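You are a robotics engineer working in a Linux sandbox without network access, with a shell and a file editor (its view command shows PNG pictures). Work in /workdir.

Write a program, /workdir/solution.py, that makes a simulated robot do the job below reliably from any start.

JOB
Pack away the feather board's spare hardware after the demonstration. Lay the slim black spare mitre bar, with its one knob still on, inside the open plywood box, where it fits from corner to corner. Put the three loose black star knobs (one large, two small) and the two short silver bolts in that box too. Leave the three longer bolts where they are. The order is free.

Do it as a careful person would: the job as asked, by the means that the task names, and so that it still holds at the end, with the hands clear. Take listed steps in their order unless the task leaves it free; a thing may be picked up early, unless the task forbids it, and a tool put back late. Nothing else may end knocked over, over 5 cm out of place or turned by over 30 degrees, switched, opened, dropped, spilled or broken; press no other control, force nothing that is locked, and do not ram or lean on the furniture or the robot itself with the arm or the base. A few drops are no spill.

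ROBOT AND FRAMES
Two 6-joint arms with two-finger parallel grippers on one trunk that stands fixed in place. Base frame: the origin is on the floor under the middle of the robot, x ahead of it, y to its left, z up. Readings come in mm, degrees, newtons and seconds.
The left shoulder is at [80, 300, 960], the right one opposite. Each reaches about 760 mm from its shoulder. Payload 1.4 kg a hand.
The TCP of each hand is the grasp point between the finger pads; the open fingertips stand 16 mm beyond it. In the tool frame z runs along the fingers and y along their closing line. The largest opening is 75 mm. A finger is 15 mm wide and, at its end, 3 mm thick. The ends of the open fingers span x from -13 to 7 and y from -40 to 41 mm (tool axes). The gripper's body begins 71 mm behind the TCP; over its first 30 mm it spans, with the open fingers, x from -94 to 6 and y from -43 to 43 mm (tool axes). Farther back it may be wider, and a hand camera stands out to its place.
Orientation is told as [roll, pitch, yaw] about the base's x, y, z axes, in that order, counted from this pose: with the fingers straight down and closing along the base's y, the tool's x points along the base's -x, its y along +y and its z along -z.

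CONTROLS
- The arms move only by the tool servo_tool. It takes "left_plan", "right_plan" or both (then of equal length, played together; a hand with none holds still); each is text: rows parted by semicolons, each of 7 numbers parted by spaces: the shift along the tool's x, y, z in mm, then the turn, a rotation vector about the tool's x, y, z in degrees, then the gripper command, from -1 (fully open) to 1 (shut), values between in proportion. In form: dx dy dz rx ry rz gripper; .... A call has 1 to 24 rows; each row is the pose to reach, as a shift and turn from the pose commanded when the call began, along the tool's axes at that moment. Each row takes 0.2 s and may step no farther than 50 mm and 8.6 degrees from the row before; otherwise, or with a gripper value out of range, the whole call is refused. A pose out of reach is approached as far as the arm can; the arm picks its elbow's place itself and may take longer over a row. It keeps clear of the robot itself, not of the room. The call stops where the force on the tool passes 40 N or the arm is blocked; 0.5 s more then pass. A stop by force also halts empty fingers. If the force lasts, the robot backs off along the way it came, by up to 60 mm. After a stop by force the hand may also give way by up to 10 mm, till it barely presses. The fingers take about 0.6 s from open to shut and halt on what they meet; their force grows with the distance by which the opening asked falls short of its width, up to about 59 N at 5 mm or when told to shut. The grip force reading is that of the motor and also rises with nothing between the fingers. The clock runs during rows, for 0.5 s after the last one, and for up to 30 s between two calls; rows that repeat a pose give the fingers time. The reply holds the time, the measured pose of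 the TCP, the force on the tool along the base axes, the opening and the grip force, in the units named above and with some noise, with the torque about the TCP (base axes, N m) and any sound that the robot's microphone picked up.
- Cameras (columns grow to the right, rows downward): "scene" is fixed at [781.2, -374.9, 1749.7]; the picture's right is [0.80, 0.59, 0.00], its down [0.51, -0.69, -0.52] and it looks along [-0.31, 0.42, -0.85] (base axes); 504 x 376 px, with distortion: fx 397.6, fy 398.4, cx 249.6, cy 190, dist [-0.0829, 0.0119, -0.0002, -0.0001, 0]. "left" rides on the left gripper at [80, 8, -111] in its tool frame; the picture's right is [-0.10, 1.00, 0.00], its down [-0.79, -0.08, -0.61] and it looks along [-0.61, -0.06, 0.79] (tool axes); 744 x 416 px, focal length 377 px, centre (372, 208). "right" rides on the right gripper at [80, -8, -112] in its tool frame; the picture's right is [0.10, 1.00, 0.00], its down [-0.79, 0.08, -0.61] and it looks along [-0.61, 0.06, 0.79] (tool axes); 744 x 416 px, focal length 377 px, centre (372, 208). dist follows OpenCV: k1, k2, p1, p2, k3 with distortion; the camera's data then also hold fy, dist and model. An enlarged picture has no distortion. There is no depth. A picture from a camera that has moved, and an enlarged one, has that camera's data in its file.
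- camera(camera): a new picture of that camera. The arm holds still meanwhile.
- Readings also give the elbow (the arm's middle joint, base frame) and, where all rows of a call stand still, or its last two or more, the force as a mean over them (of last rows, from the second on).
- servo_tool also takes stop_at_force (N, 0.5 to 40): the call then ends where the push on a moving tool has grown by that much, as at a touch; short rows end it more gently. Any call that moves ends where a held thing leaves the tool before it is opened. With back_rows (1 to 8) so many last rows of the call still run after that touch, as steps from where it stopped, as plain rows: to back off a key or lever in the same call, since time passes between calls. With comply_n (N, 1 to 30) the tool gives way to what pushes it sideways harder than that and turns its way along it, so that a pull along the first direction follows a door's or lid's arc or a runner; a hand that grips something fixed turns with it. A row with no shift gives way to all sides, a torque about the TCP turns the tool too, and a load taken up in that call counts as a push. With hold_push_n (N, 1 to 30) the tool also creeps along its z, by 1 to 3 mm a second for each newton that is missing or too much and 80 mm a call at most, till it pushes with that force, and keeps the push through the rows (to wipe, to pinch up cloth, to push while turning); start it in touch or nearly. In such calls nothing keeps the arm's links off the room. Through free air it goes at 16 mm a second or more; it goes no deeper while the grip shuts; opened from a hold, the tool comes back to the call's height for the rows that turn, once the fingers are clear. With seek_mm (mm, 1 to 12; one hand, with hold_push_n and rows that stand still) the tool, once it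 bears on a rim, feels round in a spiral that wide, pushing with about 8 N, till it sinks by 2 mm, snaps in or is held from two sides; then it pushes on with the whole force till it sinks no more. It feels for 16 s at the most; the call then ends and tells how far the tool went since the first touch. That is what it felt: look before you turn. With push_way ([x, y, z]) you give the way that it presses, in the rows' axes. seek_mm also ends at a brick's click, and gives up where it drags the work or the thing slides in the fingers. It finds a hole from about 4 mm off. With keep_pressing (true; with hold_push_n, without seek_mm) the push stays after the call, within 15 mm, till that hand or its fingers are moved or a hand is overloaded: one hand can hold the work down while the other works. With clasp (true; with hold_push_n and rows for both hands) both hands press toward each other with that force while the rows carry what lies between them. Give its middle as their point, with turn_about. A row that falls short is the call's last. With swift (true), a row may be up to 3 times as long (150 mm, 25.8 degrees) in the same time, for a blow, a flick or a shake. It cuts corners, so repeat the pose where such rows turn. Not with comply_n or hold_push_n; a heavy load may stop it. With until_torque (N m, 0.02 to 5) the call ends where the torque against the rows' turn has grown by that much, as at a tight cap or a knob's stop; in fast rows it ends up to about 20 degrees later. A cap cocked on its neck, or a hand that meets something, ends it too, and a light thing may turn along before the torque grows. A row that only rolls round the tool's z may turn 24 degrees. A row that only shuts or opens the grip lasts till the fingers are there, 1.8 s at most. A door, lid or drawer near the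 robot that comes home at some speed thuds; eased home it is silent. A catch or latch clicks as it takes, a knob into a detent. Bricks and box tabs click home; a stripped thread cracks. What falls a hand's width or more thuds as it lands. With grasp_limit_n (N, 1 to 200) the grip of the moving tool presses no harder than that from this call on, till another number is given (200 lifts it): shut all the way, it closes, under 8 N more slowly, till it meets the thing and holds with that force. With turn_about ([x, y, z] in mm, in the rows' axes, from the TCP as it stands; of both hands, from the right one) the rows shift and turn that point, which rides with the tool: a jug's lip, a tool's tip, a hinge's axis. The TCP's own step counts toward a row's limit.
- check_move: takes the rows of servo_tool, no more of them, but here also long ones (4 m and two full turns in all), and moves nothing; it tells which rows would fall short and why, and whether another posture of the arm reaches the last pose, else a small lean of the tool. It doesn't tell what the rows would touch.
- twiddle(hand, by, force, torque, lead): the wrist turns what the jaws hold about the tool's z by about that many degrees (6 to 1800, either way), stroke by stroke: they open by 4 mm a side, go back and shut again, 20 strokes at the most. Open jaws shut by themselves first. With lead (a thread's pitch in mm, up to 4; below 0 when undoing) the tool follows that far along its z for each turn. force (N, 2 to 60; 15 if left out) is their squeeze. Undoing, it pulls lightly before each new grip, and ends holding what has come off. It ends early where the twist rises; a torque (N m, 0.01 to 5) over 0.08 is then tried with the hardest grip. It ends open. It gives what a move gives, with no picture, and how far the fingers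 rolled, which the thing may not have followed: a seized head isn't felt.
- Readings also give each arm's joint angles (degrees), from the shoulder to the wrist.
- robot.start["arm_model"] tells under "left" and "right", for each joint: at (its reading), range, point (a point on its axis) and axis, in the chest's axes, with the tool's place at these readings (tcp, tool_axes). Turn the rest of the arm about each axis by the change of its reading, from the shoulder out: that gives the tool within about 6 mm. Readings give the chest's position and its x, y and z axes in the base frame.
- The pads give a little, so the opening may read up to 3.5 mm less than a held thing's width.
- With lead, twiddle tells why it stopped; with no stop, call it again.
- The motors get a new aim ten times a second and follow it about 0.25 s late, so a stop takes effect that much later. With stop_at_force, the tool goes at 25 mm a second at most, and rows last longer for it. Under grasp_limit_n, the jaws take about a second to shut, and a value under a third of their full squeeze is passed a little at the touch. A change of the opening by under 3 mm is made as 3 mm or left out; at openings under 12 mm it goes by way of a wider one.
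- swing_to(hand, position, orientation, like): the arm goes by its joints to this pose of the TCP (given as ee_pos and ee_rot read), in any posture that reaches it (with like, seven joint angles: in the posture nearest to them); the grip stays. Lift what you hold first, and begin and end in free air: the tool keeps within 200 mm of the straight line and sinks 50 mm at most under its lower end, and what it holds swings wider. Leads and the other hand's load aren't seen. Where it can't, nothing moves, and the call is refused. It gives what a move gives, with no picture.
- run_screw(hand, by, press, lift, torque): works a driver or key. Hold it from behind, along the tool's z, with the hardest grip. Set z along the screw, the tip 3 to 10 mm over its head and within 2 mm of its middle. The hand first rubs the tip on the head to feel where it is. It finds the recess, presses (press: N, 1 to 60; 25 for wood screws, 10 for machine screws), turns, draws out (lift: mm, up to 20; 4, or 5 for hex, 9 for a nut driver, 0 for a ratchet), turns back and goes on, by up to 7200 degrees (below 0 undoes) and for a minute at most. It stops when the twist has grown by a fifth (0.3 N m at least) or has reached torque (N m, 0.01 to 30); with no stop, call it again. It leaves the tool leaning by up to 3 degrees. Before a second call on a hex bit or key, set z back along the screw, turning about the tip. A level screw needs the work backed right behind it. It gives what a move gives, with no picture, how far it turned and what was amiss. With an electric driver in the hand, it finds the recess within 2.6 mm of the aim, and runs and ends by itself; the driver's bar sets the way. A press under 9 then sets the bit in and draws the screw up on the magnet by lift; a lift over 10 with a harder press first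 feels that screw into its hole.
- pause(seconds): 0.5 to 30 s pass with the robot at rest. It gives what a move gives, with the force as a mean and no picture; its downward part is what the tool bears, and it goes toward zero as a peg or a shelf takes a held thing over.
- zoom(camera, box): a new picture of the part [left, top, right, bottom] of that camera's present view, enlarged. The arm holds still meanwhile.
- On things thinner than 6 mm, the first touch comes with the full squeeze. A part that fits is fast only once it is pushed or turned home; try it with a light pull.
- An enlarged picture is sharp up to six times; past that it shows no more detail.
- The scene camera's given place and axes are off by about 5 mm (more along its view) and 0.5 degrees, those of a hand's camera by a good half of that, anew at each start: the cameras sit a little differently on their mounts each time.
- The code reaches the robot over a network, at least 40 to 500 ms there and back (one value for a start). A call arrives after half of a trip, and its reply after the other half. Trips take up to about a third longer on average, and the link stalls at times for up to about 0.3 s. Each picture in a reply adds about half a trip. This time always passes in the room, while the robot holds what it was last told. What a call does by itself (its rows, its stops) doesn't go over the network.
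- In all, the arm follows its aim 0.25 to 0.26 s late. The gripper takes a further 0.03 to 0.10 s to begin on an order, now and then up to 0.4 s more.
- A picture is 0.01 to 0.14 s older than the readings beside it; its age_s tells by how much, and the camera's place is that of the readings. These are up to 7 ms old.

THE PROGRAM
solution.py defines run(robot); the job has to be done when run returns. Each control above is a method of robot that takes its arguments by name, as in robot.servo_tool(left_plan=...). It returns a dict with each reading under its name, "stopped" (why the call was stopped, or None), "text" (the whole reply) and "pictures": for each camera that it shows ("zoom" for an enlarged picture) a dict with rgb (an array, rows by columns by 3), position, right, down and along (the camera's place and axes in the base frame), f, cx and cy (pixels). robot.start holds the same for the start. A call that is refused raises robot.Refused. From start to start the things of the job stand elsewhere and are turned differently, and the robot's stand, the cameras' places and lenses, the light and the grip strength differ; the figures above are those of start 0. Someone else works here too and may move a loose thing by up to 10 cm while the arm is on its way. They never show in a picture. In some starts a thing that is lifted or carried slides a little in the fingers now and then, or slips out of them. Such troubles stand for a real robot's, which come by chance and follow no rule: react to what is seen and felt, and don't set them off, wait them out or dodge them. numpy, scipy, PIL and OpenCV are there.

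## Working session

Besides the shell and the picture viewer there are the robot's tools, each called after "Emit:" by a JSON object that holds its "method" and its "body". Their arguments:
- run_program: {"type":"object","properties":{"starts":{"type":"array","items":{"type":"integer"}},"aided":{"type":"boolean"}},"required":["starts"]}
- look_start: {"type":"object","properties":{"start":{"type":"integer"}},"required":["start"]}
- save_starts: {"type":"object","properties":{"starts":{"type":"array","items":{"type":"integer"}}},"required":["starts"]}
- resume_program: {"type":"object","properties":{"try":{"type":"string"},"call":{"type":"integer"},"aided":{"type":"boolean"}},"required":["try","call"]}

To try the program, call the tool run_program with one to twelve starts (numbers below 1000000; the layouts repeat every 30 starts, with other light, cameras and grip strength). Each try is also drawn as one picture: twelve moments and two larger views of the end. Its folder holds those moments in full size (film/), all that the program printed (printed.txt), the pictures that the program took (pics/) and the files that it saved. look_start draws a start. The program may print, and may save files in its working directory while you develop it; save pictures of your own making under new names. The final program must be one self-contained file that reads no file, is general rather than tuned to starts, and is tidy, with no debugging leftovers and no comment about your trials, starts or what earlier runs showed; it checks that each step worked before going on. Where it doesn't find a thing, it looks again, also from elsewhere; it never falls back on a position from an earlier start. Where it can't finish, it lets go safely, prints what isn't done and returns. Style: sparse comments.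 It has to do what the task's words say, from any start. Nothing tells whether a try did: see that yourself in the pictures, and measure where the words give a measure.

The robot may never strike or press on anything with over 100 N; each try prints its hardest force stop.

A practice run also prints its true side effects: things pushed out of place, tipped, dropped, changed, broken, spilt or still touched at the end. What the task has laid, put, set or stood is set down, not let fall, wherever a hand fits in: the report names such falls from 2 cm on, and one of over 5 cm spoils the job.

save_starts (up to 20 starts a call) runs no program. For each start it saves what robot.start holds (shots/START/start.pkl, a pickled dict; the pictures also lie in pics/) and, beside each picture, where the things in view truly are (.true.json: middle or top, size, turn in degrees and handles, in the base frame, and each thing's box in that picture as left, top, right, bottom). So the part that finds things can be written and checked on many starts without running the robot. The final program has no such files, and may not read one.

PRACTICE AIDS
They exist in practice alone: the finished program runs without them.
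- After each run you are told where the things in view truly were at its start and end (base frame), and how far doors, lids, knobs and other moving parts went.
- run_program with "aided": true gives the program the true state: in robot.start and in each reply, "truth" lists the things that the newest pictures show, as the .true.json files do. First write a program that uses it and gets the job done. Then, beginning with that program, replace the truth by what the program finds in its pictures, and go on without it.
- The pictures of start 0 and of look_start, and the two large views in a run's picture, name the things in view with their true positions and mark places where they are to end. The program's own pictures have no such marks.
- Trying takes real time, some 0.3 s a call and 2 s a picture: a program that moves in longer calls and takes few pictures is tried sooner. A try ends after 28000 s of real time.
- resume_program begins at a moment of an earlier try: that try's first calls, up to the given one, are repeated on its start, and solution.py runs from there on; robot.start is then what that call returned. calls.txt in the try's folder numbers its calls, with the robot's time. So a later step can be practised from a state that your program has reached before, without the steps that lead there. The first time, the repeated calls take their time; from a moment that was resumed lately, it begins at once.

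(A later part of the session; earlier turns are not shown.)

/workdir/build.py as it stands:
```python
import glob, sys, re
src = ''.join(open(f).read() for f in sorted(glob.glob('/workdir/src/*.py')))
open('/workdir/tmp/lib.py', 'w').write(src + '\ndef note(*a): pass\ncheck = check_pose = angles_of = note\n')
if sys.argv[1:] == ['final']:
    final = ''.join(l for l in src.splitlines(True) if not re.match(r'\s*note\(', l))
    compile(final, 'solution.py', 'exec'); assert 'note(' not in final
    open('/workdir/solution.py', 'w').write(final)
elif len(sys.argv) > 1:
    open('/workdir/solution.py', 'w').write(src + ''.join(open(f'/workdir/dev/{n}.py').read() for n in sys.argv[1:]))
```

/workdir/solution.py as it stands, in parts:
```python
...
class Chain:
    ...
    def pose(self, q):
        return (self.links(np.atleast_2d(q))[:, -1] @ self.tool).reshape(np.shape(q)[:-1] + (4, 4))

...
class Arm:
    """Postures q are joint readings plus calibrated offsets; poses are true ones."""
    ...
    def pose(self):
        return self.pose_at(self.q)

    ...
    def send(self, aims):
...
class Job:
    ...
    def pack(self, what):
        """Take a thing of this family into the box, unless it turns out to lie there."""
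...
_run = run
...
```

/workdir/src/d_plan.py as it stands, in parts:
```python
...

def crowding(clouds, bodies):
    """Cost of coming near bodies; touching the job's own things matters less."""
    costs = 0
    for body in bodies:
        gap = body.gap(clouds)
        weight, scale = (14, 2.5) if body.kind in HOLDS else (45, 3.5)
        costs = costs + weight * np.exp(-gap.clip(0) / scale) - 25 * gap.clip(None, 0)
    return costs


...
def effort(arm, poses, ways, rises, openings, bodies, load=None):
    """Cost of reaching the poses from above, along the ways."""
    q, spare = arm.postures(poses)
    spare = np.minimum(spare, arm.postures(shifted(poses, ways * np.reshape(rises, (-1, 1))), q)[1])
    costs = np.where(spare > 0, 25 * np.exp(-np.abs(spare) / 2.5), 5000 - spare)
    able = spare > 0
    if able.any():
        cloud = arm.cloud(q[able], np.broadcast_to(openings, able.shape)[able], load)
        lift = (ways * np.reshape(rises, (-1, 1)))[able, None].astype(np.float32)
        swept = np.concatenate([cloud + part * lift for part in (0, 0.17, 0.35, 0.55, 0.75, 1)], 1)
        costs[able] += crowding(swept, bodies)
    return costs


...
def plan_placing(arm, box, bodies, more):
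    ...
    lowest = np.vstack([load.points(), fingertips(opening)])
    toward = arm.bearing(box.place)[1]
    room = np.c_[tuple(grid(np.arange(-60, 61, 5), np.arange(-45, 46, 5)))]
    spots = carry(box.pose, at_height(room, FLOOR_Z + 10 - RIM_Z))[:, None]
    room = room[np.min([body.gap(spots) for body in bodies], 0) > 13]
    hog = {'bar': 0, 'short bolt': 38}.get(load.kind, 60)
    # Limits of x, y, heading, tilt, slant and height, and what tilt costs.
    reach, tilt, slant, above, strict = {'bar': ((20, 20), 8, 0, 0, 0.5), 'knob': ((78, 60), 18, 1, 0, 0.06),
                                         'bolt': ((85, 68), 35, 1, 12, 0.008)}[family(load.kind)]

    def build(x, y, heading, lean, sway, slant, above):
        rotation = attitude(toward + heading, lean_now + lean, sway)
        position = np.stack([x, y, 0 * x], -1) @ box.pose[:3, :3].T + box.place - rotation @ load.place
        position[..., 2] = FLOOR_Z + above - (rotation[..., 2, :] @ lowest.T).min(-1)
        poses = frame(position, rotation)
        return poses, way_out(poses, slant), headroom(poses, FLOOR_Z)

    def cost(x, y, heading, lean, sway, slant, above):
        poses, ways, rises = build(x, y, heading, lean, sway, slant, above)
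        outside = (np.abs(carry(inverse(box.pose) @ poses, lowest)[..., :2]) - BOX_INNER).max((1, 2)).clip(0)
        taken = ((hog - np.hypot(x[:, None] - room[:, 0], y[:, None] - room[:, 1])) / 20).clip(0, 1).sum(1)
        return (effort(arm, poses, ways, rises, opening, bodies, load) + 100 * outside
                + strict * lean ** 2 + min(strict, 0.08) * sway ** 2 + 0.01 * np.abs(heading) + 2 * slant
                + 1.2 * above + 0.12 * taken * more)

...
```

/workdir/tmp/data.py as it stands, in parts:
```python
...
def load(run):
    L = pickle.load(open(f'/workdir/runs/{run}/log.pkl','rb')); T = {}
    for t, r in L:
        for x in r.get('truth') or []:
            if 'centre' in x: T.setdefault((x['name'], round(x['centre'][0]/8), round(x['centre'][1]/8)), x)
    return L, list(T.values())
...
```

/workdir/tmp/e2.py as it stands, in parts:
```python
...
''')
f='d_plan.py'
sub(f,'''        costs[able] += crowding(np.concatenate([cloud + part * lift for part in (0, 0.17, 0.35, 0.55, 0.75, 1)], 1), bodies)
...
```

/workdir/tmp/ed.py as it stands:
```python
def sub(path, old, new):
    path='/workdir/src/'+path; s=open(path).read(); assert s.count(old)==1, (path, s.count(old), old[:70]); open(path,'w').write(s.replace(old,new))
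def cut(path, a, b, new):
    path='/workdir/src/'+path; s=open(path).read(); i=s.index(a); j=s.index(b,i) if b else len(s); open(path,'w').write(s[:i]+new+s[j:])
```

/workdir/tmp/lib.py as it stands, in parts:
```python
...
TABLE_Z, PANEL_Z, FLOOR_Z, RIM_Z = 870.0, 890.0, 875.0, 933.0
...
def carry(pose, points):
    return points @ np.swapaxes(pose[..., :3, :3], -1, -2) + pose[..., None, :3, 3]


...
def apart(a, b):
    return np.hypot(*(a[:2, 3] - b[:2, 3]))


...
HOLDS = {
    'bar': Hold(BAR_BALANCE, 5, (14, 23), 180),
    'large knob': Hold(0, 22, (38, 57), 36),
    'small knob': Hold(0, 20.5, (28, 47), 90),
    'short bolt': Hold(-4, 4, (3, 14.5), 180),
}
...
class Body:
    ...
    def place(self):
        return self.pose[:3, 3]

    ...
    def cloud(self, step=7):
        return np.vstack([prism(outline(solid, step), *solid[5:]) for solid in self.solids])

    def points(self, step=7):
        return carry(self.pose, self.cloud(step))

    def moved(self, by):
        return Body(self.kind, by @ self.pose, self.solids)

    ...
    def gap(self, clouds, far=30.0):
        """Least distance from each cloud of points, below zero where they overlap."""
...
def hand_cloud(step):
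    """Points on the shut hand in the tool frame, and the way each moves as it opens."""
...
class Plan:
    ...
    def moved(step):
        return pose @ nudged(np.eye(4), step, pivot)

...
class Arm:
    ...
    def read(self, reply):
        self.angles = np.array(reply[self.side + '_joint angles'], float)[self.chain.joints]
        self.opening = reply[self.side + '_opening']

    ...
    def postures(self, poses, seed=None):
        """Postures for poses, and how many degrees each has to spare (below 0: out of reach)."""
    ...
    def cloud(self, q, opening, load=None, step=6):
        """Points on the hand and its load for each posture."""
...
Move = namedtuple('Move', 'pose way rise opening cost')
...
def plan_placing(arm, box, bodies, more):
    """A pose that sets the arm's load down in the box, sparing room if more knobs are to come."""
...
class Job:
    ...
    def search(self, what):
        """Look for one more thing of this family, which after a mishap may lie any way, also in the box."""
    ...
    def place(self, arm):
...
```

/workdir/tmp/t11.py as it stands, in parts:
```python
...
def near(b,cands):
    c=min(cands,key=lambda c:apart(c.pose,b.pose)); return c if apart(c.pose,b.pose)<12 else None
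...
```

```bash
cd /workdir && for s in 227 228; do echo == $s; grep -vE '\]    (step|notice)|\] (cal|rim|refit|found)' runs/040_start$s/notes.txt | sed -n 1,32p | tr -s ' ' | cut -c1-130; done; ls runs/040_start227/film
```

```text
== 227
[13] box [511. -74. 933.] yaw 90 err [ 0.5 -4. ] true yaw 90 tilt 0 z [870.0, 933.0] board [ 572. -230. 1022.] 0.0 panel [628.3 20
[24] bar fit 0.92 175
[25] grasp bar [590. 123. 890.] yaw 145 err [ 1. -3.8] true yaw 144 tilt 0 z [890.0, 946.0] cost 6 [-35. 35. -0.] 34.01 [34.7]
[28] bar fit 0.75 117
[28] aim [-4.1 -3.1 0. ] -0.42 [586. 120. 890.] yaw 144 err [-3.1 -6.9] true yaw 144 tilt 0 z [890.0, 946.0]
[38] touched [ 6.2 -1.8 0.8 -0.5 -2.2 0.1]
[40] gripped 17.6 [ 5. -4.6 -1.3 -1.1 -2.2 -0.4]
[43] held 0.58 47 [ 0.7 2.4 -3.5 0.5 -1.2 -0. ] 17.6
[43] placing bar cost 8 [-54. 39. -0.] [ -1.1 -3.7 -57.7] [29.6]
[45] held 0.67 59 [-0.5 1. -0.9 0.1 -0.2 -0.1] 17.6
[48] held 0.65 54 [ 0.1 -0.3 -0.1 -0.1 -0.1 -0.1] 17.6
[59] down [ 2.5 -3. -4.3 -0.8 -1.2 0.2]
[62] placed [517. -78. 875.] yaw 126 err [-1.5 -7.3] true yaw 126 tilt 0 z [875.0, 931.0]
[63] confirm True [518. -76. 902.] tilt 1/0 err [-1. -5. -1.] knob [-1. -3. 1.] True
[66] grasp large knob [578. 204. 890.] yaw 36 err [ 1.4 -6. ] true yaw 110 tilt 0 z [890.0, 920.0] cost 1 [-14. 35. 2.] 75.0 [42.9
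[69] aim [-0.7 -2.1 -0.2]
[77] gripped 51.0 [ 0.9 -0.2 -0.5 0. -0.2 -0. ]
[80] placing large knob cost 18 [ 6. 41. -1.] [ 34. -34.2 -57. ] [15.5]
[99] down [ 1.1 -2. -2.1 -0.6 -0.8 -0. ]
[102] placed [547. -42. 875.] yaw 56 err [-1. -4.2] true yaw 130 tilt 0 z [875.0, 905.0]
[106] grasp small knob [501. 263. 890.] yaw 24 err [ 0.6 -4.7] true yaw -111 tilt 0 z [890.0, 917.0] cost 2 [20. 37. -1.] 65.42 [6
[110] aim [ 0.2 -1.6 -0.6]
[118] gripped 35.8 [-0.7 0.2 -1.4 -0.1 0.2 0.1]
[121] placing small knob cost 17 [-17. 37. -3.] [-51.2 14.6 -57.6] [9.6]
[135] down [ 3. -1.9 -0.5 -1. -1.2 0. ]
[138] placed [ 499. -127. 875.] yaw -12 err [ 0. -4.3] true yaw -157 tilt 0 z [875.0, 902.0]
[153] grasp small knob [ 594. -377. 870.] yaw 84 err [ 0.6 -4.1] true yaw -50 tilt 0 z [870.0, 897.0] cost 3 [-6. 28. 0.] 59.03 [1
[158] aim [1. 1.3 1.5]
[166] gripped 35.4 [ 0.1 0.2 -1.4 0.1 0. -0. ]
[169] placing small knob cost 7 [-0. 22. -4.] [-10. 45. -57.] [31.1]
[182] down [-0. 1. -3.4 0.3 -0.5 0.1]
[185] placed [466. -82. 875.] yaw 90 err [ 4.8 -3. ] true yaw -45 tilt 0 z [875.0, 902.0]
== 228
[13] box [ 566. -128. 933.] yaw 169 err [-2.8 -2.8] true yaw -11 tilt 0 z [870.0, 933.0] board [ 569. -279. 1022.] 0.0 panel [624.
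[25] bar fit 0.87 152
[26] grasp bar [587. 74. 890.] yaw 145 err [-1.9 -3. ] true yaw 144 tilt 0 z [890.0, 946.0] cost 13 [-35. 45. 3.] 37.35 [50.8]
[29] bar fit 0.61 78
[29] aim [-2. -3.9 0. ] -0.02 [585. 70. 890.] yaw 145 err [-3.8 -6.9] true yaw 144 tilt 0 z [890.0, 946.0]
[36] touched [ 4.6 -1.4 0.9 -0.5 -1.7 0.4]
[38] gripped 17.6 [ 4.8 -1.9 -0.5 -0.4 -1.8 0.4]
[41] held 0.73 69 [-2.4 -1.5 1.2 1. 3.1 0.1] 17.6
[41] placing bar cost 37 [-47. 49. 6.] [ -3.3 -0.2 -46.4] [18.9]
[43] held 0.61 54 [-0.4 1.2 -0.8 0.1 -0.6 0. ] 17.6
[47] held 0.66 61 [ 0.9 -0.6 -2.4 0.1 -0.6 -0. ] 17.6
[57] down [ 3.5 -2.6 -3.3 -0.7 -0.8 0.1]
[60] placed [ 573. -131. 875.] yaw 133 err [-2.6 -1.1] true yaw 133 tilt 0 z [875.0, 931.0]
[61] confirm True [ 575. -133. 903.] tilt 1/0 err [-1. -3. 0.] knob [-0. -3. 1.] True
[64] grasp large knob [575. 155. 890.] yaw 38 err [-1.6 -5.3] true yaw 110 tilt 0 z [890.0, 920.0] cost 1 [-18. 46. -2.] 75.0 [63.
[67] aim [-1.4 -2.3 -1.9]
[74] gripped 51.1 [ 0.1 -0.5 -0.3 0.1 0.2 0.1]
[77] placing large knob cost 26 [-38. 48. 6.] [ 4.8 21.5 -56.9] [7.7]
[93] down [ 3.9 -2. 4.9 -1.2 -1. 0.3]
[96] placed [ 562. -150. 875.] yaw 18 err [3.8 7.5] true yaw 61 tilt 47 z [866.0, 924.0]
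[97] confirm False [ 548. -146. 887.] tilt 2/47 err [-10. 12. -8.] True
[121] examined 0.24 large knob [ 555. -162. 897.] tilt 48/47 err [-3. -4. 2.] in box True
[124] grasp small knob [ 426. -404. 870.] yaw 50 err [-4.7 -2.8] true yaw 4 tilt 0 z [870.0, 897.0] cost 2 [-35. 28. 1.] 63.27 [58
[127] aim [-1.2 -0.6 -1.1]
[134] gripped 36.3 [-0.8 0.9 -1.6 0.5 0.2 -0.2]
[137] placing small knob cost 11 [-12. 26. -1.] [ 55.1 24.1 -57.7] [38.2]
[152] down [-0.9 -0.7 -0.9 -0. -0.4 -0.1]
[155] placed [ 507. -141. 875.] yaw 74 err [-3.3 -1. ] true yaw 31 tilt 0 z [875.0, 902.0]
[160] grasp small knob [510. 258. 890.] yaw 74 err [-2.6 -3.1] true yaw -59 tilt 0 z [890.0, 917.0] cost 4 [63. 43. -0.] 68.42 [35
[163] aim [ 1.4 -1.1 -0.6]
[170] gripped 36.3 [ 0.4 0.3 0.3 -0. -0. -0. ]
[173] placing small knob cost 80 [ 6. 52. -6.] [-17.8 -39. -56.3] [5.9]
00_0s.png
01_32s.png
02_45s.png
03_90s.png
04_112s.png
05_144s.png
06_174s.png
07_220s.png
08_250s.png
09_333s.png
10_396s.png
11_471s.png
```

```bash
cd /workdir/tmp && cat > t77.py <<'E'
import pickle,numpy as np,sys
for run in sys.argv[1:]:
    L=pickle.load(open(f'/workdir/runs/{run}/log.pkl','rb')); last={}
    print(run)
    for i,(n,k,r) in enumerate(L):
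        for t in (r.get('truth') or []):
            if t['name'] in('spare mitre bar','large star knob') and 'centre' in t:
                s=(tuple(np.round(t['centre']).astype(int).tolist()),round(t['yaw']),t['tilt'])
                p=last.get(t['name'])
                if i>55 and (p is None or np.abs(np.subtract(p[0],s[0])).max()>2 or abs(p[2]-s[2])>3): print('  ',i,n,t['name'][:9],s)
                last[t['name']]=s
E
python3 t77.py 040_start227; grep -vE '\]    (step|notice)|\] (cal|rim|refit|found)' ../runs/040_start227/notes.txt | sed -n 33,60p | tr -s ' ' | cut -c1-130; python3 looks.py 040_start227 raw | head -3
```

```text
040_start227
   56 servo_tool spare mit ((516, -69, 905), 126, 1)
   78 servo_tool large sta ((568, 211, 913), 110, 1)
   79 servo_tool large sta ((531, 220, 970), 110, 0)
   81 servo_tool large sta ((495, -36, 973), 129, 7)
   83 servo_tool large sta ((501, -39, 961), 129, 7)
   84 servo_tool large sta ((501, -39, 955), 129, 6)
   87 servo_tool large sta ((503, -40, 960), 129, 7)
   88 servo_tool large sta ((505, -41, 955), 129, 6)
   90 servo_tool large sta ((510, -40, 950), 130, 7)
   91 servo_tool large sta ((511, -40, 943), 129, 7)
   92 servo_tool large sta ((511, -39, 938), 129, 7)
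   93 servo_tool large sta ((519, -40, 934), 130, 7)
   94 servo_tool large sta ((526, -37, 919), 130, 7)
   95 servo_tool large sta ((534, -37, 907), 130, 7)
   96 servo_tool large sta ((542, -36, 896), 130, 7)
   97 servo_tool large sta ((543, -37, 891), 130, 7)
   101 servo_tool large sta ((548, -38, 890), 130, 0)
   223 servo_tool large sta ((549, -38, 895), 124, 28)
   224 servo_tool large sta ((548, -40, 895), 128, 47)
   228 servo_tool large sta ((549, -40, 895), 126, 47)
   256 servo_tool spare mit ((524, -68, 904), 126, 11)
   257 servo_tool spare mit ((525, -68, 904), 127, 18)
   258 servo_tool spare mit ((527, -68, 901), 131, 45)
   259 servo_tool spare mit ((530, -66, 898), 132, 58)
[197] grasp short bolt [468. 98. 890.] yaw 90 err [ 5. -5.4] true yaw 178 tilt 95 z [884.0, 904.0] cost 3 [-75. 15. 2.] 34.15 [24.
[200] aim [0. 0. 0.] 3.0 [468. 98. 890.] yaw 93 err [ 5. -5.4] true yaw 178 tilt 95 z [884.0, 904.0]
[207] touched [ 1. 0. 1.2 -0. -0.6 0.3]
[209] gripped 4.7 [-1.2 -1.2 -1.1 -0.3 -0.3 0.3]
[212] placing short bolt cost 21 [-95. 25. 30.] [-19.8 -60.3 -48.8] [10.9]
[225] down [ 1.2 -0.9 4.3 -0.6 -0.5 0.1]
[228] placed [572. -94. 875.] yaw 79 err [ 0.1 -11.7] true yaw 146 tilt 96 z [871.0, 889.0]
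[233] grasp short bolt [ 454. -223. 870.] yaw 81 err [ 1.8 -4.6] true yaw -180 tilt 95 z [865.0, 884.0] cost 9 [66. 27. 2.] 36.5 [
[236] aim [8. 4.8 0. ] 9.0 [ 462. -218. 870.] yaw -90 err [9.8 0.2] true yaw -180 tilt 95 z [865.0, 884.0]
[243] touched [-2.6 1.6 -0.3 0. 0.2 0.1]
[245] gripped 4.7 [-1.5 2. -0.9 0.1 -0.1 0.1]
[248] placing short bolt cost 17 [15. 34. 15.] [ 81.8 -17.1 -51.5] [31.5]
[261] down [-0.4 1.6 -4.4 -0. -0.2 -0.3]
[264] placed [528. 10. 875.] yaw 13 err [11.6 2.5] true yaw 111 tilt 95 z [870.0, 889.0]
[266] END 
[15, 18, 21, 24, 28, 43, 45, 48, 63, 65, 69, 80, 82, 86, 103, 105, 110, 121, 124, 126, 139, 143, 146, 149, 152, 158, 169, 171, 173, 186, 196, 200, 212, 214, 216, 232, 236, 248, 250, 252]
```

```bash
cd /workdir/tmp && cat > t78.py <<'E'
from looks import *
import re,os
NM={'spare mitre bar':'bar','large star knob':'large','small four-lobed knob':'small'}
for d in sorted(sum([glob.glob(f'/workdir/runs/{a}*') for a in sys.argv[1:]],[])):
    if not os.path.exists(d+'/log.pkl'): continue
    L=pickle.load(open(d+'/log.pkl','rb')); txt=open(d+'/notes.txt').read()
    P=[(int(a),b,int(c)) for a,b,c in re.findall(r'\[(\d+)\] placing (\w+ ?\w*) cost (\d+)',txt)]
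    E=[int(a) for a in re.findall(r'\[(\d+)\] placed',txt)]
    def state(a,b):
        out=[]
        for i in range(a,b,1 if b>a else -1):
            for t in L[i][2].get('truth') or []:
                if t['name'] in NM and 'centre' in t and t['centre'][2]<912 and not any(o[0]==t['name'] and (np.linalg.norm(o[1]-t['centre'])<25 or 'small' not in o[0]) for o in out): out.append((t['name'],np.array(t['centre']),t['tilt']))
        return out
    row=[]
    for n,kind,cost in P:
        e=min([x for x in E if x>n],default=None)
        if e is None: continue
        A=state(n+5,n-3); B=state(min(e+3,len(L)-1),e-2); s=f'{kind[:2]}{cost}'
        for a in A:
            b=min([b for b in B if b[0]==a[0] and np.linalg.norm(b[1]-a[1])<35],key=lambda b:np.linalg.norm(b[1]-a[1]),default=None)
            if b is not None and (np.linalg.norm(b[1]-a[1])>2.5 or abs(a[2]-b[2])>4): s+=f'[{NM[a[0]]} {np.linalg.norm(b[1]-a[1]):.0f}mm t{b[2]} @{n}]'
        m=re.search(rf'\[{e}\] placed .* tilt (\d+)',txt)
        if m and kind!='short bolt' and int(m[1])>4: s+=f'(own t{m[1]} @{n})'
        row.append(s)
    print(d[-3:],' '.join(row),flush=True)
E
python3 t78.py 038 039 040
```

```text
210 ba12 la19 sm18 sm4 sh18 sh19
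211 ba11 la17 sm17 sm8 sh15 sh19[small 3mm t51 @243]
212 ba12 la19 sm15 sm28 sh16 sh23
213 ba13 ba22 la16 sm18 sm6 sh20 sh15[small 6mm t51 @258]
214 ba14 la21 sm26 sm12 sh19[small 7mm t0 @237] sh23
216 ba6 la18 sm16 sm6 sh7 sh12
217 ba7 la18 sm21 sm14 sh9 sh20
218 ba37 la27 sm18 sm45[small 13mm t50 @215] sh30[bar 4mm t0 @309] sh19
219 ba12 la19 sm35 sm14 sh13 sh17
220 ba14 la20 sm36 sm14 sh14 sh12
223 ba6 la16 sm14 sm7 sh7 sh7
224 ba7 la18 sm14 sm9 sh4 sh16
226 ba8 la21 sm19[large 4mm t0 @113] sm12 sh15 sh10
227 ba8 la18 sm17 sm7 sh21[large 5mm t47 @212] sh17[bar 12mm t58 @248]
228 ba37 la26(own t47 @77) sm11 sm80[bar 3mm t0 @173] sh27[large 4mm t47 @220] sh11
229 ba8 la17 sm17 sm8 sh15 sh8
230 ba6 la15 sm12 sm1 sh9 sh14
231 ba7 la15 sm15 sm4 sh15 sh13
232 ba20 la26 sm27 sm9 sh23 sh21
233 ba13 la15 sm17 sm14 sh18 sh19
234 ba12 la15 sm17 sm4 sh17 sh13
235 ba8 la17 sm18 sm8 sh13 sh21[bar 3mm t0 @241]
```

```bash
cd /workdir && cat > tmp/replay.py <<'E'
"""replay.py RUN.. : replays logged runs with their own solution and dumps the placing states"""
import sys,pickle,importlib.util,copy,os,glob,numpy as np
def go(d):
    L=pickle.load(open(d+'/log.pkl','rb'))
    sp=importlib.util.spec_from_file_location('sol',d+'/solution.py'); m=importlib.util.module_from_spec(sp); sp.loader.exec_module(m)
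    m.note=lambda *a:None; m.check=m.check_pose=m.angles_of=lambda *a:None; m.print=lambda *a:None
    class R:
        Refused=KeyError; start=L[0][2]; i=0
        def __getattr__(s,name):
            def call(**kw):
                s.i+=1
                if L[s.i][0]!=name: raise SystemExit(f'diverged at {s.i}')
                return L[s.i][2]
            return call
    r=R(); out=[]; pp=m.plan_placing; pack=lambda b:(b.kind,b.pose.copy(),b.solids)
    def plan(arm,box,bodies,more):
        mv=pp(arm,box,bodies,more)
        out.append(dict(n=r.i,arm={k:copy.deepcopy(v) for k,v in arm.__dict__.items() if k not in('robot','eye','chain','load')},load=pack(arm.load),box=pack(box),bodies=[pack(b) for b in bodies],more=more,move=tuple(mv),path=[]))
        return mv
    m.plan_placing=plan; send=m.Arm.send
    def send2(arm,aims):
        try: send(arm,aims)
        finally:
            if out and r.i<out[-1]['n']+35: out[-1]['path'].append((r.i,arm.pose,arm.opening,arm.load is not None,arm.trim.copy()))
    m.Arm.send=send2
    try: m._run(r)
    except SystemExit as e: print(d,e)
    truth=[(i,[t for t in e[2].get('truth') or [] if 'centre' in t]) for i,e in enumerate(L)]
    pickle.dump(dict(plans=out,truth=truth,start={k:v for k,v in L[0][2].items() if k!='truth'}),open(f'/workdir/tmp/pl_{d[-3:]}.pkl','wb'))
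for a in sys.argv[1:]:
    for d in sorted(glob.glob(f'/workdir/runs/{a}*')):
        if os.path.exists(d+'/log.pkl'): go(d); print(d,flush=True)
E
export OMP_NUM_THREADS=1; (python3 tmp/replay.py 038 039 > tmp/o1.txt 2>&1 &) ; timeout 570 python3 tmp/replay.py 040_start227 040_start228 040_start226 040_start235 040_start232 040_start233 040_start231 040_start230; cat tmp/o1.txt
```

```text
/workdir/runs/040_start227
/workdir/runs/040_start228
/workdir/runs/040_start226
/workdir/runs/040_start235
/workdir/runs/040_start232
/workdir/runs/040_start233
/workdir/runs/038_start210
/workdir/runs/038_start211
/workdir/runs/038_start212
/workdir/runs/038_start213
/workdir/runs/038_start214
```

```bash
cd /workdir/tmp; cat > pl.py <<'E'
from data import *
import lib
NM={'bar':'spare mitre bar','large knob':'large star knob','small knob':'small four-lobed knob','box':'plywood box'}
def load(s):
    D=pickle.load(open(f'/workdir/tmp/pl_{s}.pkl','rb'))
    class R: start=D['start']
    for p in D['plans']:
        a=Arm(R,p['arm']['side']); a.__dict__.update(p['arm']); a.load=Body(*p['load']); p['arm']=a
        p['box']=Body(*p['box']); p['bodies']=[Body(*b) for b in p['bodies']]; p['move']=Move(*p['move'])
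        p['inside']=[b for b in p['bodies'] if b.kind in HOLDS and apart(b.pose,p['box'].pose)<110 and b.place[2]<885]
    return D
def truth(D,n,kind,near):
    T=[t for i,ts in D['truth'][max(n-25,0):n+6][::-1] for t in ts if t['name']==NM[kind] and np.hypot(*(np.array(t['centre'][:2])-near[:2]))<30]
    return T[0] if T else None
def swept(a,mv,with_load=True):
    q=a.postures(mv.pose[None])[0]; c=a.cloud(q,mv.opening,a.load if with_load else None,3)
    return np.concatenate([c+f*mv.way*mv.rise for f in np.linspace(0,1,30)],1)
E
cat > t79.py <<'E'
from pl import *
for f in sorted(glob.glob('/workdir/tmp/pl_*.pkl')):
    s=f[-7:-4]; D=load(s)
    for p in D['plans']:
        a,mv=p['arm'],p['move']
        if not p['inside']: continue
        c=swept(a,mv); off=np.array(truth(D,p['n'],'box',p['box'].place)['centre'][:2])-p['box'].place[:2]
        row=[]
        for b in p['inside']:
            if b.kind=='short bolt': continue
            g=b.gap(c)[0]; t=truth(D,p['n'],b.kind,b.place)
            real=[b.gap(carry(pose,(lambda h:h[0]+h[1]*op)(hand_cloud(3)))[None])[0] for n,pose,op,ld,_ in p['path']]
            e=(np.array(t['centre'][:2])-off-b.place[:2]).round() if t else None
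            if min(g,min(real))<9: row.append(f"{b.kind[:2]} {g:.0f}/{min(real):.0f} e{e}")
        print(s,p['n'],a.load.kind[:5],f"c{mv.cost:.0f} wall {p['box'].gap(c)[0]:.0f}",' '.join(row).replace('. ',' ').replace('.]',']'))
E
python3 t79.py
```

```text
210 97 large c19 wall 12 ba 6/5 e[-4  7]
210 157 small c18 wall 13 ba 9/10 e[-4  7]
210 201 small c4 wall 12 ba 7/6 e[-4  7] sm 6/4 e[0 2]
210 246 short c18 wall 8 ba 4/10 e[-4  7] la 4/4 e[-2  5]
210 282 short c19 wall 17 ba 4/2 e[-4  7] sm 8/6 e[0 2]
211 77 large c17 wall 14 ba 7/9 e[-1  0]
211 110 small c17 wall 14 
211 155 small c8 wall 9 ba 7/7 e[-1  0] sm 5/6 e[ 2 -0]
211 198 short c15 wall 10 ba 5/4 e[-1  0] la 8/8 e[-4  7]
211 243 short c19 wall 12 ba 4/4 e[-1  0] sm 6/8 e[ 2 -0]
212 84 large c19 wall 13 ba 7/8 e[-5 10]
212 120 small c15 wall 14 ba 10/8 e[-5 10]
212 167 small c28 wall 5 ba -1/1 e[-5 10] la 8/10 e[1 7] sm 6/6 e[3 0]
212 215 short c16 wall 11 ba 4/3 e[-5 10] la 6/7 e[1 7]
212 266 short c23 wall 12 ba 3/-1 e[-5 10] la 7/2 e[1 7] sm 6/4 e[9 4]
213 92 large c16 wall 12 
213 124 small c18 wall 15 
213 170 small c6 wall 10 sm 5/2 e[1 1]
213 214 short c20 wall 30 ba 6/7 e[-2  5] sm 8/8 e[1 1] sm 8/20 e[-2 -1]
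213 258 short c15 wall 12 ba 4/2 e[-2  5] sm 3/8 e[1 1]
214 77 large c21 wall 11 ba 2/2 e[-0  3]
214 112 small c26 wall 7 ba 3/4 e[1 4] la 2/10 e[6 3]
214 187 small c12 wall 9 ba 6/6 e[1 4] la 3/2 e[7 2]
214 237 short c19 wall 8 
214 274 short c23 wall 15 la 6/1 e[7 2]
226 77 large c21 wall 14 ba 4/0 e[ 1 -1]
226 113 small c19 wall 10 ba 7/10 e[ 1 -1] la 4/7 e[-2  0]
226 161 small c12 wall 8 ba 6/10 e[ 1 -1] la 4/3 e[2 0]
226 210 short c15 wall 19 sm 7/-1 e[7 4]
226 245 short c10 wall 11 ba 5/5 e[ 1 -1] sm 3/5 e[-0  2]
227 80 large c18 wall 12 ba 8/10 e[2 3]
227 121 small c17 wall 12 
227 169 small c7 wall 11 ba 9/7 e[2 3] sm 6/6 e[1 0]
227 212 short c21 wall 11 ba 6/8 e[2 3] la 3/5 e[1 0]
227 248 short c17 wall 8 ba 5/2 e[2 3] la 3/2 e[ 2 -2]
228 77 large c26 wall 11 ba 2/7 e[-0 -2]
228 137 small c11 wall 12 ba 7/7 e[-0 -2]
228 173 small c80 wall 1 ba 1/0 e[-0 -2] la -1/0 e[ -7 -10]
228 220 short c27 wall 10 la 2/3 e[ -7 -10] sm 2/3 e[ 0 -2]
228 265 short c11 wall 14 ba 9/15 e[-2 -4]
232 81 large c26 wall 7 ba 3/3 e[-1 -0]
232 113 small c27 wall 10 ba 3/3 e[-1 -0] la 5/6 e[ 1 -0]
232 163 small c9 wall 10 ba 6/10 e[-1 -0] sm 4/1 e[11  2]
232 212 short c23 wall 9 la 3/1 e[ 1 -0]
232 259 short c21 wall 14 ba 5/5 e[-1 -0] la 6/7 e[ 0 -0] sm 8/13 e[9 7]
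233 80 large c15 wall 14 ba 9/7 e[1 5]
233 116 small c17 wall 16 
233 174 small c14 wall 7 ba 7/7 e[1 5] sm 3/1 e[8 2]
233 218 short c18 wall 11 ba 4/8 e[1 5] la 5/15 e[6 5]
233 256 short c19 wall 30 ba 4/2 e[1 5] sm 8/8 e[8 2] sm 7/10 e[-2 -1]
235 75 large c17 wall 13 ba 9/8 e[ 1 -3]
235 108 small c18 wall 12 
235 155 small c8 wall 10 ba 6/7 e[ 1 -3] sm 7/6 e[-2  6]
235 205 short c13 wall 14 ba 5/7 e[ 1 -3] la 4/2 e[5 2]
235 241 short c21 wall 18 ba 4/1 e[ 1 -3] la 7/9 e[5 2]
```

```bash
cd /workdir/tmp && cat o1.txt; cat > t80.py <<'E'
from pl import *
import time
W=[float(x) for x in sys.argv[1].split(',')]
def crowding(clouds,bodies):
    costs=0
    for body in bodies:
        gap=body.gap(clouds); weight,scale=W[:2] if body.kind in HOLDS else (45,3.5)
        costs=costs+weight*np.exp(-gap.clip(0)/scale)-25*gap.clip(None,0)
    return costs
lib.crowding=crowding
for f in sorted(glob.glob('/workdir/tmp/pl_*.pkl'))[:12]:
    s=f[-7:-4]; D=load(s); row=[]
    for p in D['plans']:
        a=p['arm']
        if a.load.kind!='short bolt': continue
        for mv in (p['move'],lib.plan_placing(a,p['box'],p['bodies'],p['more'])):
            c=swept(a,mv,False); z=(mv.pose@a.load.pose)
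            row.append(f"w{p['box'].gap(c)[0]:.0f} t{min(b.gap(c)[0] for b in p['inside'] if b.kind!='short bolt'):.0f} h{a.load.moved(mv.pose).points()[:,2].min()-FLOOR_Z:.0f}")
        row.append('|')
    print(s,' '.join(row),flush=True)
E
OMP_NUM_THREADS=1 timeout 500 python3 t80.py 45,3.5
```

```text
/workdir/runs/038_start210
/workdir/runs/038_start211
/workdir/runs/038_start212
/workdir/runs/038_start213
/workdir/runs/038_start214
210 w8 t4 h3 w8 t6 h9 | w17 t5 h10 w10 t7 h12 |
211 w11 t5 h6 w9 t8 h7 | w12 t4 h9 w11 t6 h11 |
212 w15 t4 h4 w12 t8 h6 | w12 t3 h6 w8 t8 h10 |
213 w30 t6 h10 w12 t10 h9 | w12 t5 h5 w9 t5 h4 |
214 w8 t12 h5 w8 t16 h10 | w15 t6 h9 w7 t22 h6 |
226 w19 t7 h4 w9 t9 h0 | w11 t3 h1 w10 t7 h9 |
227 w11 t5 h3 w30 t7 h12 | w8 t3 h4 w30 t8 h11 |
228 w10 t2 h7 w4 t9 h11 | w14 t14 h3 w12 t15 h3 |
232 w9 t3 h6 w10 t8 h12 | w14 t5 h10 w14 t7 h12 |
233 w11 t4 h2 w10 t9 h9 | w30 t5 h10 w12 t10 h9 |
235 w14 t4 h4 w9 t8 h12 | w18 t4 h11 w5 t7 h5 |
```

```bash
cd /workdir/tmp && cat o1.txt | tail -3; sed -e "s/if a.load.kind!='short bolt': continue/if family(a.load.kind)!='knob': continue/; s/swept(a,mv,False)/swept(a,mv)/; s/ h{a.load.*FLOOR_Z:.0f}/ s{a.postures(mv.pose[None])[1][0]:.0f}/" t80.py > t81.py; export OMP_NUM_THREADS=1; timeout 560 python3 t81.py 32,3.5
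```

```text
/workdir/runs/038_start213
/workdir/runs/038_start214
/workdir/runs/038_start216
210 w12 t6 s11 w12 t13 s15 | w13 t9 s14 w13 t14 s12 | w12 t6 s39 w11 t6 s36 |
211 w14 t7 s9 w12 t12 s18 | w14 t11 s13 w14 t15 s14 | w9 t5 s31 w7 t7 s31 |
212 w13 t7 s16 w11 t13 s17 | w14 t10 s10 w13 t10 s13 | w5 t-1 s10 w2 t-1 s11 |
213 w12 t10 s11 w10 t11 s11 | w15 t12 s18 w13 t15 s14 | w10 t5 s29 w7 t7 s26 |
214 w11 t2 s13 w10 t3 s8 | w7 t2 s6 w3 t7 s5 | w9 t3 s20 w6 t25 s7 |
216 w12 t9 s15 w11 t11 s14 | w11 t9 s8 w13 t12 s16 | w11 t7 s8 w9 t7 s9 |
226 w14 t4 s12 w9 t9 s9 | w10 t4 s19 w10 t12 s7 | w8 t4 s6 w4 t21 s6 |
227 w12 t8 s15 w9 t11 s12 | w12 t10 s10 w12 t11 s15 | w11 t6 s31 w9 t9 s29 |
228 w11 t2 s8 w5 t7 s8 | w12 t7 s38 w10 t10 s35 | w1 t-1 s6 w2 t4 s3 |
232 w7 t3 s14 w9 t7 s8 | w10 t3 s11 w7 t6 s12 | w10 t4 s19 w7 t7 s19 |
233 w14 t9 s12 w13 t12 s14 | w16 t13 s21 w14 t18 s17 | w7 t3 s38 w7 t7 s30 |
235 w13 t9 s18 w12 t12 s16 | w12 t12 s18 w10 t12 s14 | w10 t6 s20 w8 t6 s23 |
```

```bash
cd /workdir/tmp && pkill -f replay.py; cat > e3.py <<'E'
from ed import *
f='d_plan.py'
sub(f,'''def crowding(clouds, bodies):
    """Cost of coming near bodies; touching the job's own things matters less."""
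    costs = 0
    for body in bodies:
        gap = body.gap(clouds)
        weight, scale = (14, 2.5) if body.kind in HOLDS else (45, 3.5)
''','''def crowding(clouds, bodies, picking):
    """Cost of coming near bodies; touching the job's own things matters less."""
    costs, own = 0, (14, 2.5) if picking else (25, 3.3)
    for body in bodies:
        gap = body.gap(clouds)
        weight, scale = own if body.kind in HOLDS else (45, 3.5)
''')
sub(f,'crowding(swept, bodies)','crowding(swept, bodies, load is None)')
sub(f,"'bolt': ((85, 68), 35, 1, 12, 0.008)","'bolt': ((85, 68), 35, 1, 14, 0.008)")
sub(f,"+ 1.2 * above +","+ 0.9 * above +")
E
python3 e3.py; cd ..; python3 build.py; cd tmp; sed -e '/^def crowding/,/^lib.crowding/d; /^W=/d' t80.py > t82.py; OMP_NUM_THREADS=1 timeout 500 python3 t82.py; for s in 229 234; do echo == $s; awk '/TROUBLE/{p=1} p{print} /\] confirm/{if(p)exit}' ../runs/040_start$s/notes.txt | grep -vE '\]    (step|notice)|\] (cal|rim|refit|found)' | tr -s ' ' | cut -c1-130; done
```

```text
210 w8 t4 h3 w10 t7 h10 | w17 t5 h10 w13 t9 h12 |
211 w11 t5 h6 w10 t8 h3 | w12 t4 h9 w11 t7 h13 |
212 w15 t4 h4 w11 t7 h6 | w12 t3 h6 w11 t6 h10 |
213 w30 t6 h10 w27 t10 h14 | w12 t5 h5 w7 t6 h3 |
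214 w8 t12 h5 w15 t9 h10 | w15 t6 h9 w11 t9 h4 |
216 w11 t5 h0 w13 t8 h6 | w17 t5 h4 w11 t7 h8 |
217 w11 t5 h0 w15 t8 h10 | w30 t6 h11 w22 t6 h13 |
218 w9 t3 h12 w11 t7 h11 | w13 t9 h6 w12 t9 h4 |
226 w19 t7 h4 w12 t10 h0 | w11 t3 h1 w16 t8 h8 |
227 w11 t5 h3 w27 t6 h10 | w8 t3 h4 w30 t6 h14 |
228 w10 t2 h7 w8 t5 h10 | w14 t14 h3 w16 t16 h8 |
232 w9 t3 h6 w20 t4 h14 | w14 t5 h10 w15 t8 h14 |
== 229
[39] TROUBLE stopped in row 7 (left hand): the held thing left the tool; the commanded pose is now the measured one
[55] examined 0.43 bar [563. 251. 917.] tilt 2/0 err [-8. 0. -1.] knob [-8. 1. -0.] in box False
[57] bar fit 0.89 197
[58] grasp bar [562. 251. 890.] yaw 140 err [-8.5 -0.3] true yaw 141 tilt 0 z [890.0, 946.0] cost 34 [-40. 30. 5.] 24.69 [46.5]
[61] bar fit 0.74 92
[61] aim [-5.9 -0.6 0. ] 0.63 [557. 250. 890.] yaw 141 err [-14.4 -0.9] true yaw 141 tilt 0 z [890.0, 946.0]
[71] touched [ 4.3 -0.7 -2.7 0.5 -0.9 0.2]
[73] gripped 17.8 [ 4.3 -1. -0.7 0.4 -0.9 0.1]
[76] held 0.57 39 [-3.2 0.8 1.8 0.3 2.1 0.1] 17.8
[76] placing bar cost 8 [-36. 29. 0.] [ 1.5 -2.9 -56.4] [26.9]
[78] held 0.62 48 [-1.2 0.3 2.3 0. 2.1 0.1] 17.6
[80] held 0.65 48 [ 1.6 -0.1 -2.7 0.3 -2.5 0.1] 17.6
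[90] down [ 2.7 -2.8 -0.1 -0.7 -1.2 -0.2]
[93] placed [536. -4. 875.] yaw 144 err [-4.5 2.6] true yaw 143 tilt 0 z [875.0, 931.0]
[94] confirm True [536. -7. 903.] tilt 2/0 err [-4. 0. 0.] knob [-4. 1. 1.] True
== 234
[38] TROUBLE stopped in row 7 (left hand): the held thing left the tool; the commanded pose is now the measured one
[54] examined 0.39 bar [573. 187. 915.] tilt 4/0 err [ 9. 0. -3.] knob [ 9. -0. -3.] in box False
[56] bar fit 0.91 186
[57] grasp bar [572. 186. 890.] yaw 147 err [ 7.6 -1.2] true yaw 147 tilt 0 z [890.0, 946.0] cost 3 [-33. 31. 1.] 44.11 [39.9]
[61] bar fit 0.78 128
[61] aim [ 0.2 -1.1 0. ] 0.1 [572. 185. 890.] yaw 147 err [ 7.8 -2.2] true yaw 147 tilt 0 z [890.0, 946.0]
[68] touched [ 3.8 0. 3.8 -0.2 -1.2 0.3]
[70] gripped 17.6 [ 3.6 -0. -1.1 -0.3 -1.2 0.4]
[73] held 0.59 55 [-4.9 -3. 2.8 0.4 5. -0.4] 17.6
[73] placing bar cost 12 [-53. 29. 4.] [ -1.1 -4.5 -53.7] [26.5]
[75] held 0.56 53 [-0.5 -0.6 1.6 0. 1.1 0.1] 17.6
[79] held 0.47 44 [-0. 0.6 0.6 0.1 0.1 -0. ] 17.6
[87] down [ 7.6 -6. 8.4 -1.3 -2.7 -0.1]
[90] placed [535. -29. 875.] yaw 126 err [13.4 -4.7] true yaw 125 tilt 0 z [875.0, 931.0]
[91] confirm True [539. -30. 903.] tilt 0/0 err [17. -6. 0.] knob [16. -6. 1.] True
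```

```bash
cd /workdir; for r in 040_start231 038_start210; do echo == $r; grep -vE '\]    (step|notice)|\] (cal|rim|refit|found)' runs/$r/notes.txt | grep -B3 -A5 TROUBLE | tr -s ' ' | cut -c1-140; done; python3 - <<'E'
import pickle,numpy as np
for run,a,b in (('040_start231',95,125),('038_start210',118,145)):
    L=pickle.load(open(f'/workdir/runs/{run}/log.pkl','rb')); last=None
    for i in range(a,b):
        s=sorted(tuple(int(x) for x in t['centre']) for t in L[i][2].get('truth') or [] if t['name'].startswith('small four'))
        if s and s!=last: print(run,i,L[i][0],s); last=s
E
```

```text
== 040_start231
[99] grasp small knob [507. 312. 890.] yaw 34 err [5.6 2.6] true yaw -13 tilt 0 z [890.0, 917.0] cost 1 [38. 30. 1.] 65.73 [47.9]
[102] aim [-0.5 0.1 -0.5]
[111] gripped 0.0 [-0.2 -0.2 -1.3 -0. 0.2 -0.1]
[112] TROUBLE the fingers missed the small knob
[119] grasp small knob [554. 331. 890.] yaw 24 err [1.2 3.9] true yaw -14 tilt 0 z [890.0, 917.0] cost 2 [23. 29. -1.] 61.96 [46.6]
[123] aim [-0.4 1.2 0. ]
[130] gripped 36.3 [ 1.7 1.2 1.2 0. -0.3 -0. ]
[133] placing small knob cost 15 [-0. 29. -0.] [ -4.4 39. -57.9] [27.]
[147] down [ 2.9 -0.7 -3.9 -0.6 -0.8 -0.3]
== 038_start210
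[121] grasp small knob [584. 302. 890.] yaw 26 err [-5.4 3.9] true yaw 71 tilt 0 z [890.0, 917.0] cost 2 [31. 33. 0.] 63.93 [31.7]
[125] aim [ 1.6 -0.4 2.4]
[136] gripped 0.0 [ 1.9 0.7 1.7 -0.1 -0.5 -0.1]
[137] TROUBLE the fingers missed the small knob
[144] grasp small knob [513. 265. 890.] yaw 26 err [-7.9 5.8] true yaw 72 tilt 0 z [890.0, 917.0] cost 1 [32. 33. 1.] 69.0 [48.4]
[147] aim [ 0.3 -0.1 0.5]
[154] gripped 36.4 [ 1.9 0.3 1.1 -0. -0.2 0.1]
[157] placing small knob cost 18 [-33. 37. -3.] [-52.5 9.9 -57.2] [13.6]
[170] down [-0.3 -1. 0. -0.3 -0.2 -0.5]
040_start231 95 servo_tool [(501, 309, 903), (579, -343, 883)]
040_start231 103 servo_tool [(553, 327, 903), (579, -343, 883)]
038_start210 118 camera [(458, -330, 883), (589, 298, 903)]
038_start210 127 servo_tool [(458, -330, 883), (540, 270, 903)]
038_start210 128 servo_tool [(458, -330, 883), (521, 259, 903)]
```

```bash
cd /workdir && python3 build.py final && python3 tmp/lint.py && awk 'length>120' solution.py | wc -l && grep -nE 'truth|open\(|pickle|note|check_pose|angles_of|traceback' solution.py; cp solution.py tmp/final_v3.py
```

```text
undefined set()
unused globals []
long lines 0 lines 1964
0
```

Emit:
{"method": "run_program", "body": {"starts": [103]}}

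```text
start 103: the program ran to its end; ended at 395 s after 261 calls; force stops 0; side effects: none; picture: runs/041_start103/film.png
truly, at the start (base frame, mm): spare mitre bar middle [589.0, 227.0, 918.0], turned 144.0 degrees; plywood box top [547.0, 39.0, 875.0], turned 2.0 degrees; large star knob middle [577.0, 310.0, 905.0], turned 110.0 degrees; plywood box middle [547.0, 39.0, 901.0], turned 2.0 degrees; small four-lobed knob middle [541.0, -231.0, 883.0], turned -161.0 degrees; small four-lobed knob middle [553.0, 408.0, 903.0], turned -122.0 degrees; short hex bolt middle [462.0, 203.0, 894.0], turned 179.0 degrees; short hex bolt middle [452.0, -118.0, 874.0], turned -180.0 degrees; threaded star knob middle [518.0, 278.0, 918.0], turned 144.0 degrees; fence lock lever middle [277.0, 538.0, 772.0], turned to -0.0 degrees (shut 0.0, open 70.0); tall board far knob middle [570.0, -127.0, 1013.0], turned to 0.0 degrees (shut 0.0, open 270.0); walnut panel middle [627.0, 308.0, 880.0], turned 88.0 degrees; tall board comb middle [696.0, -162.0, 939.0], slid to 0.0 (shut 0.0, open 9.0); hex bolt middle [635.0, 283.0, 894.0], turned -94.0 degrees; hex bolt middle [652.0, 310.0, 894.0], turned -102.0 degrees; tall black feather board middle [697.0, -127.0, 944.0], turned -180.0 degrees
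truly, at the end (base frame, mm): spare mitre bar middle [550.0, 35.0, 903.0], turned 145.0 degrees; plywood box top [547.0, 39.0, 875.0], turned 2.0 degrees; large star knob middle [536.0, -5.0, 890.0], turned 40.0 degrees; plywood box middle [547.0, 39.0, 901.0], turned 2.0 degrees; small four-lobed knob middle [552.0, 85.0, 888.0], turned 163.0 degrees; small four-lobed knob middle [601.0, 57.0, 888.0], turned -178.0 degrees; short hex bolt middle [482.0, 16.0, 880.0], turned -116.0 degrees; short hex bolt middle [497.0, 45.0, 884.0], turned 90.0 degrees; fence lock lever middle [277.0, 538.0, 772.0], turned to -0.0 degrees (shut 0.0, open 70.0); walnut panel middle [627.0, 308.0, 880.0], turned 88.0 degrees; tall board far knob middle [570.0, -127.0, 1013.0], turned to 0.0 degrees (shut 0.0, open 270.0); plywood board middle [594.0, 653.0, 879.0], turned 90.0 degrees; threaded star knob middle [478.0, 85.0, 903.0], turned 145.0 degrees; hex bolt middle [635.0, 282.0, 895.0], turned -86.0 degrees; hex bolt middle [657.0, 329.0, 895.0], turned -109.0 degrees; hex bolt middle [652.0, 308.0, 895.0], turned -94.0 degrees
truly, parts that move: fence lock lever turns from 0 (shut) to 70 (open) degrees: -0 at the start, -0 to -0 on the way, -0 at the end; tall board far knob turns from 0 (shut) to 270 (open) degrees: 0 at the start, 0 to 0 on the way, 0 at the end; tall board comb slides from 0 (shut) to 9 (open) mm: 0 at the start, 0 to 0 on the way, 0 at the end; hold-down arm turns from 0 (shut) to 60 (open) degrees: -0 at the start, -0 to -0 on the way, -0 at the end; tall board near knob turns from 0 (shut) to 270 (open) degrees: 0 at the start, 0 to 0 on the way, 0 at the end; tall board side knob turns from 0 (shut) to 270 (open) degrees: 0 at the start, 0 to 0 on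 the way, 0 at the end; small board magnet knob turns from 0 (shut) to 180 (open) degrees: -0 at the start, -0 to -0 on the way, -0 at the end; small magnetic board comb slides from 0 (shut) to 8 (open) mm: -0 at the start, -0 to -0 on the way, -0 at the end
The bar, three knobs and two short bolts are in the box.
```

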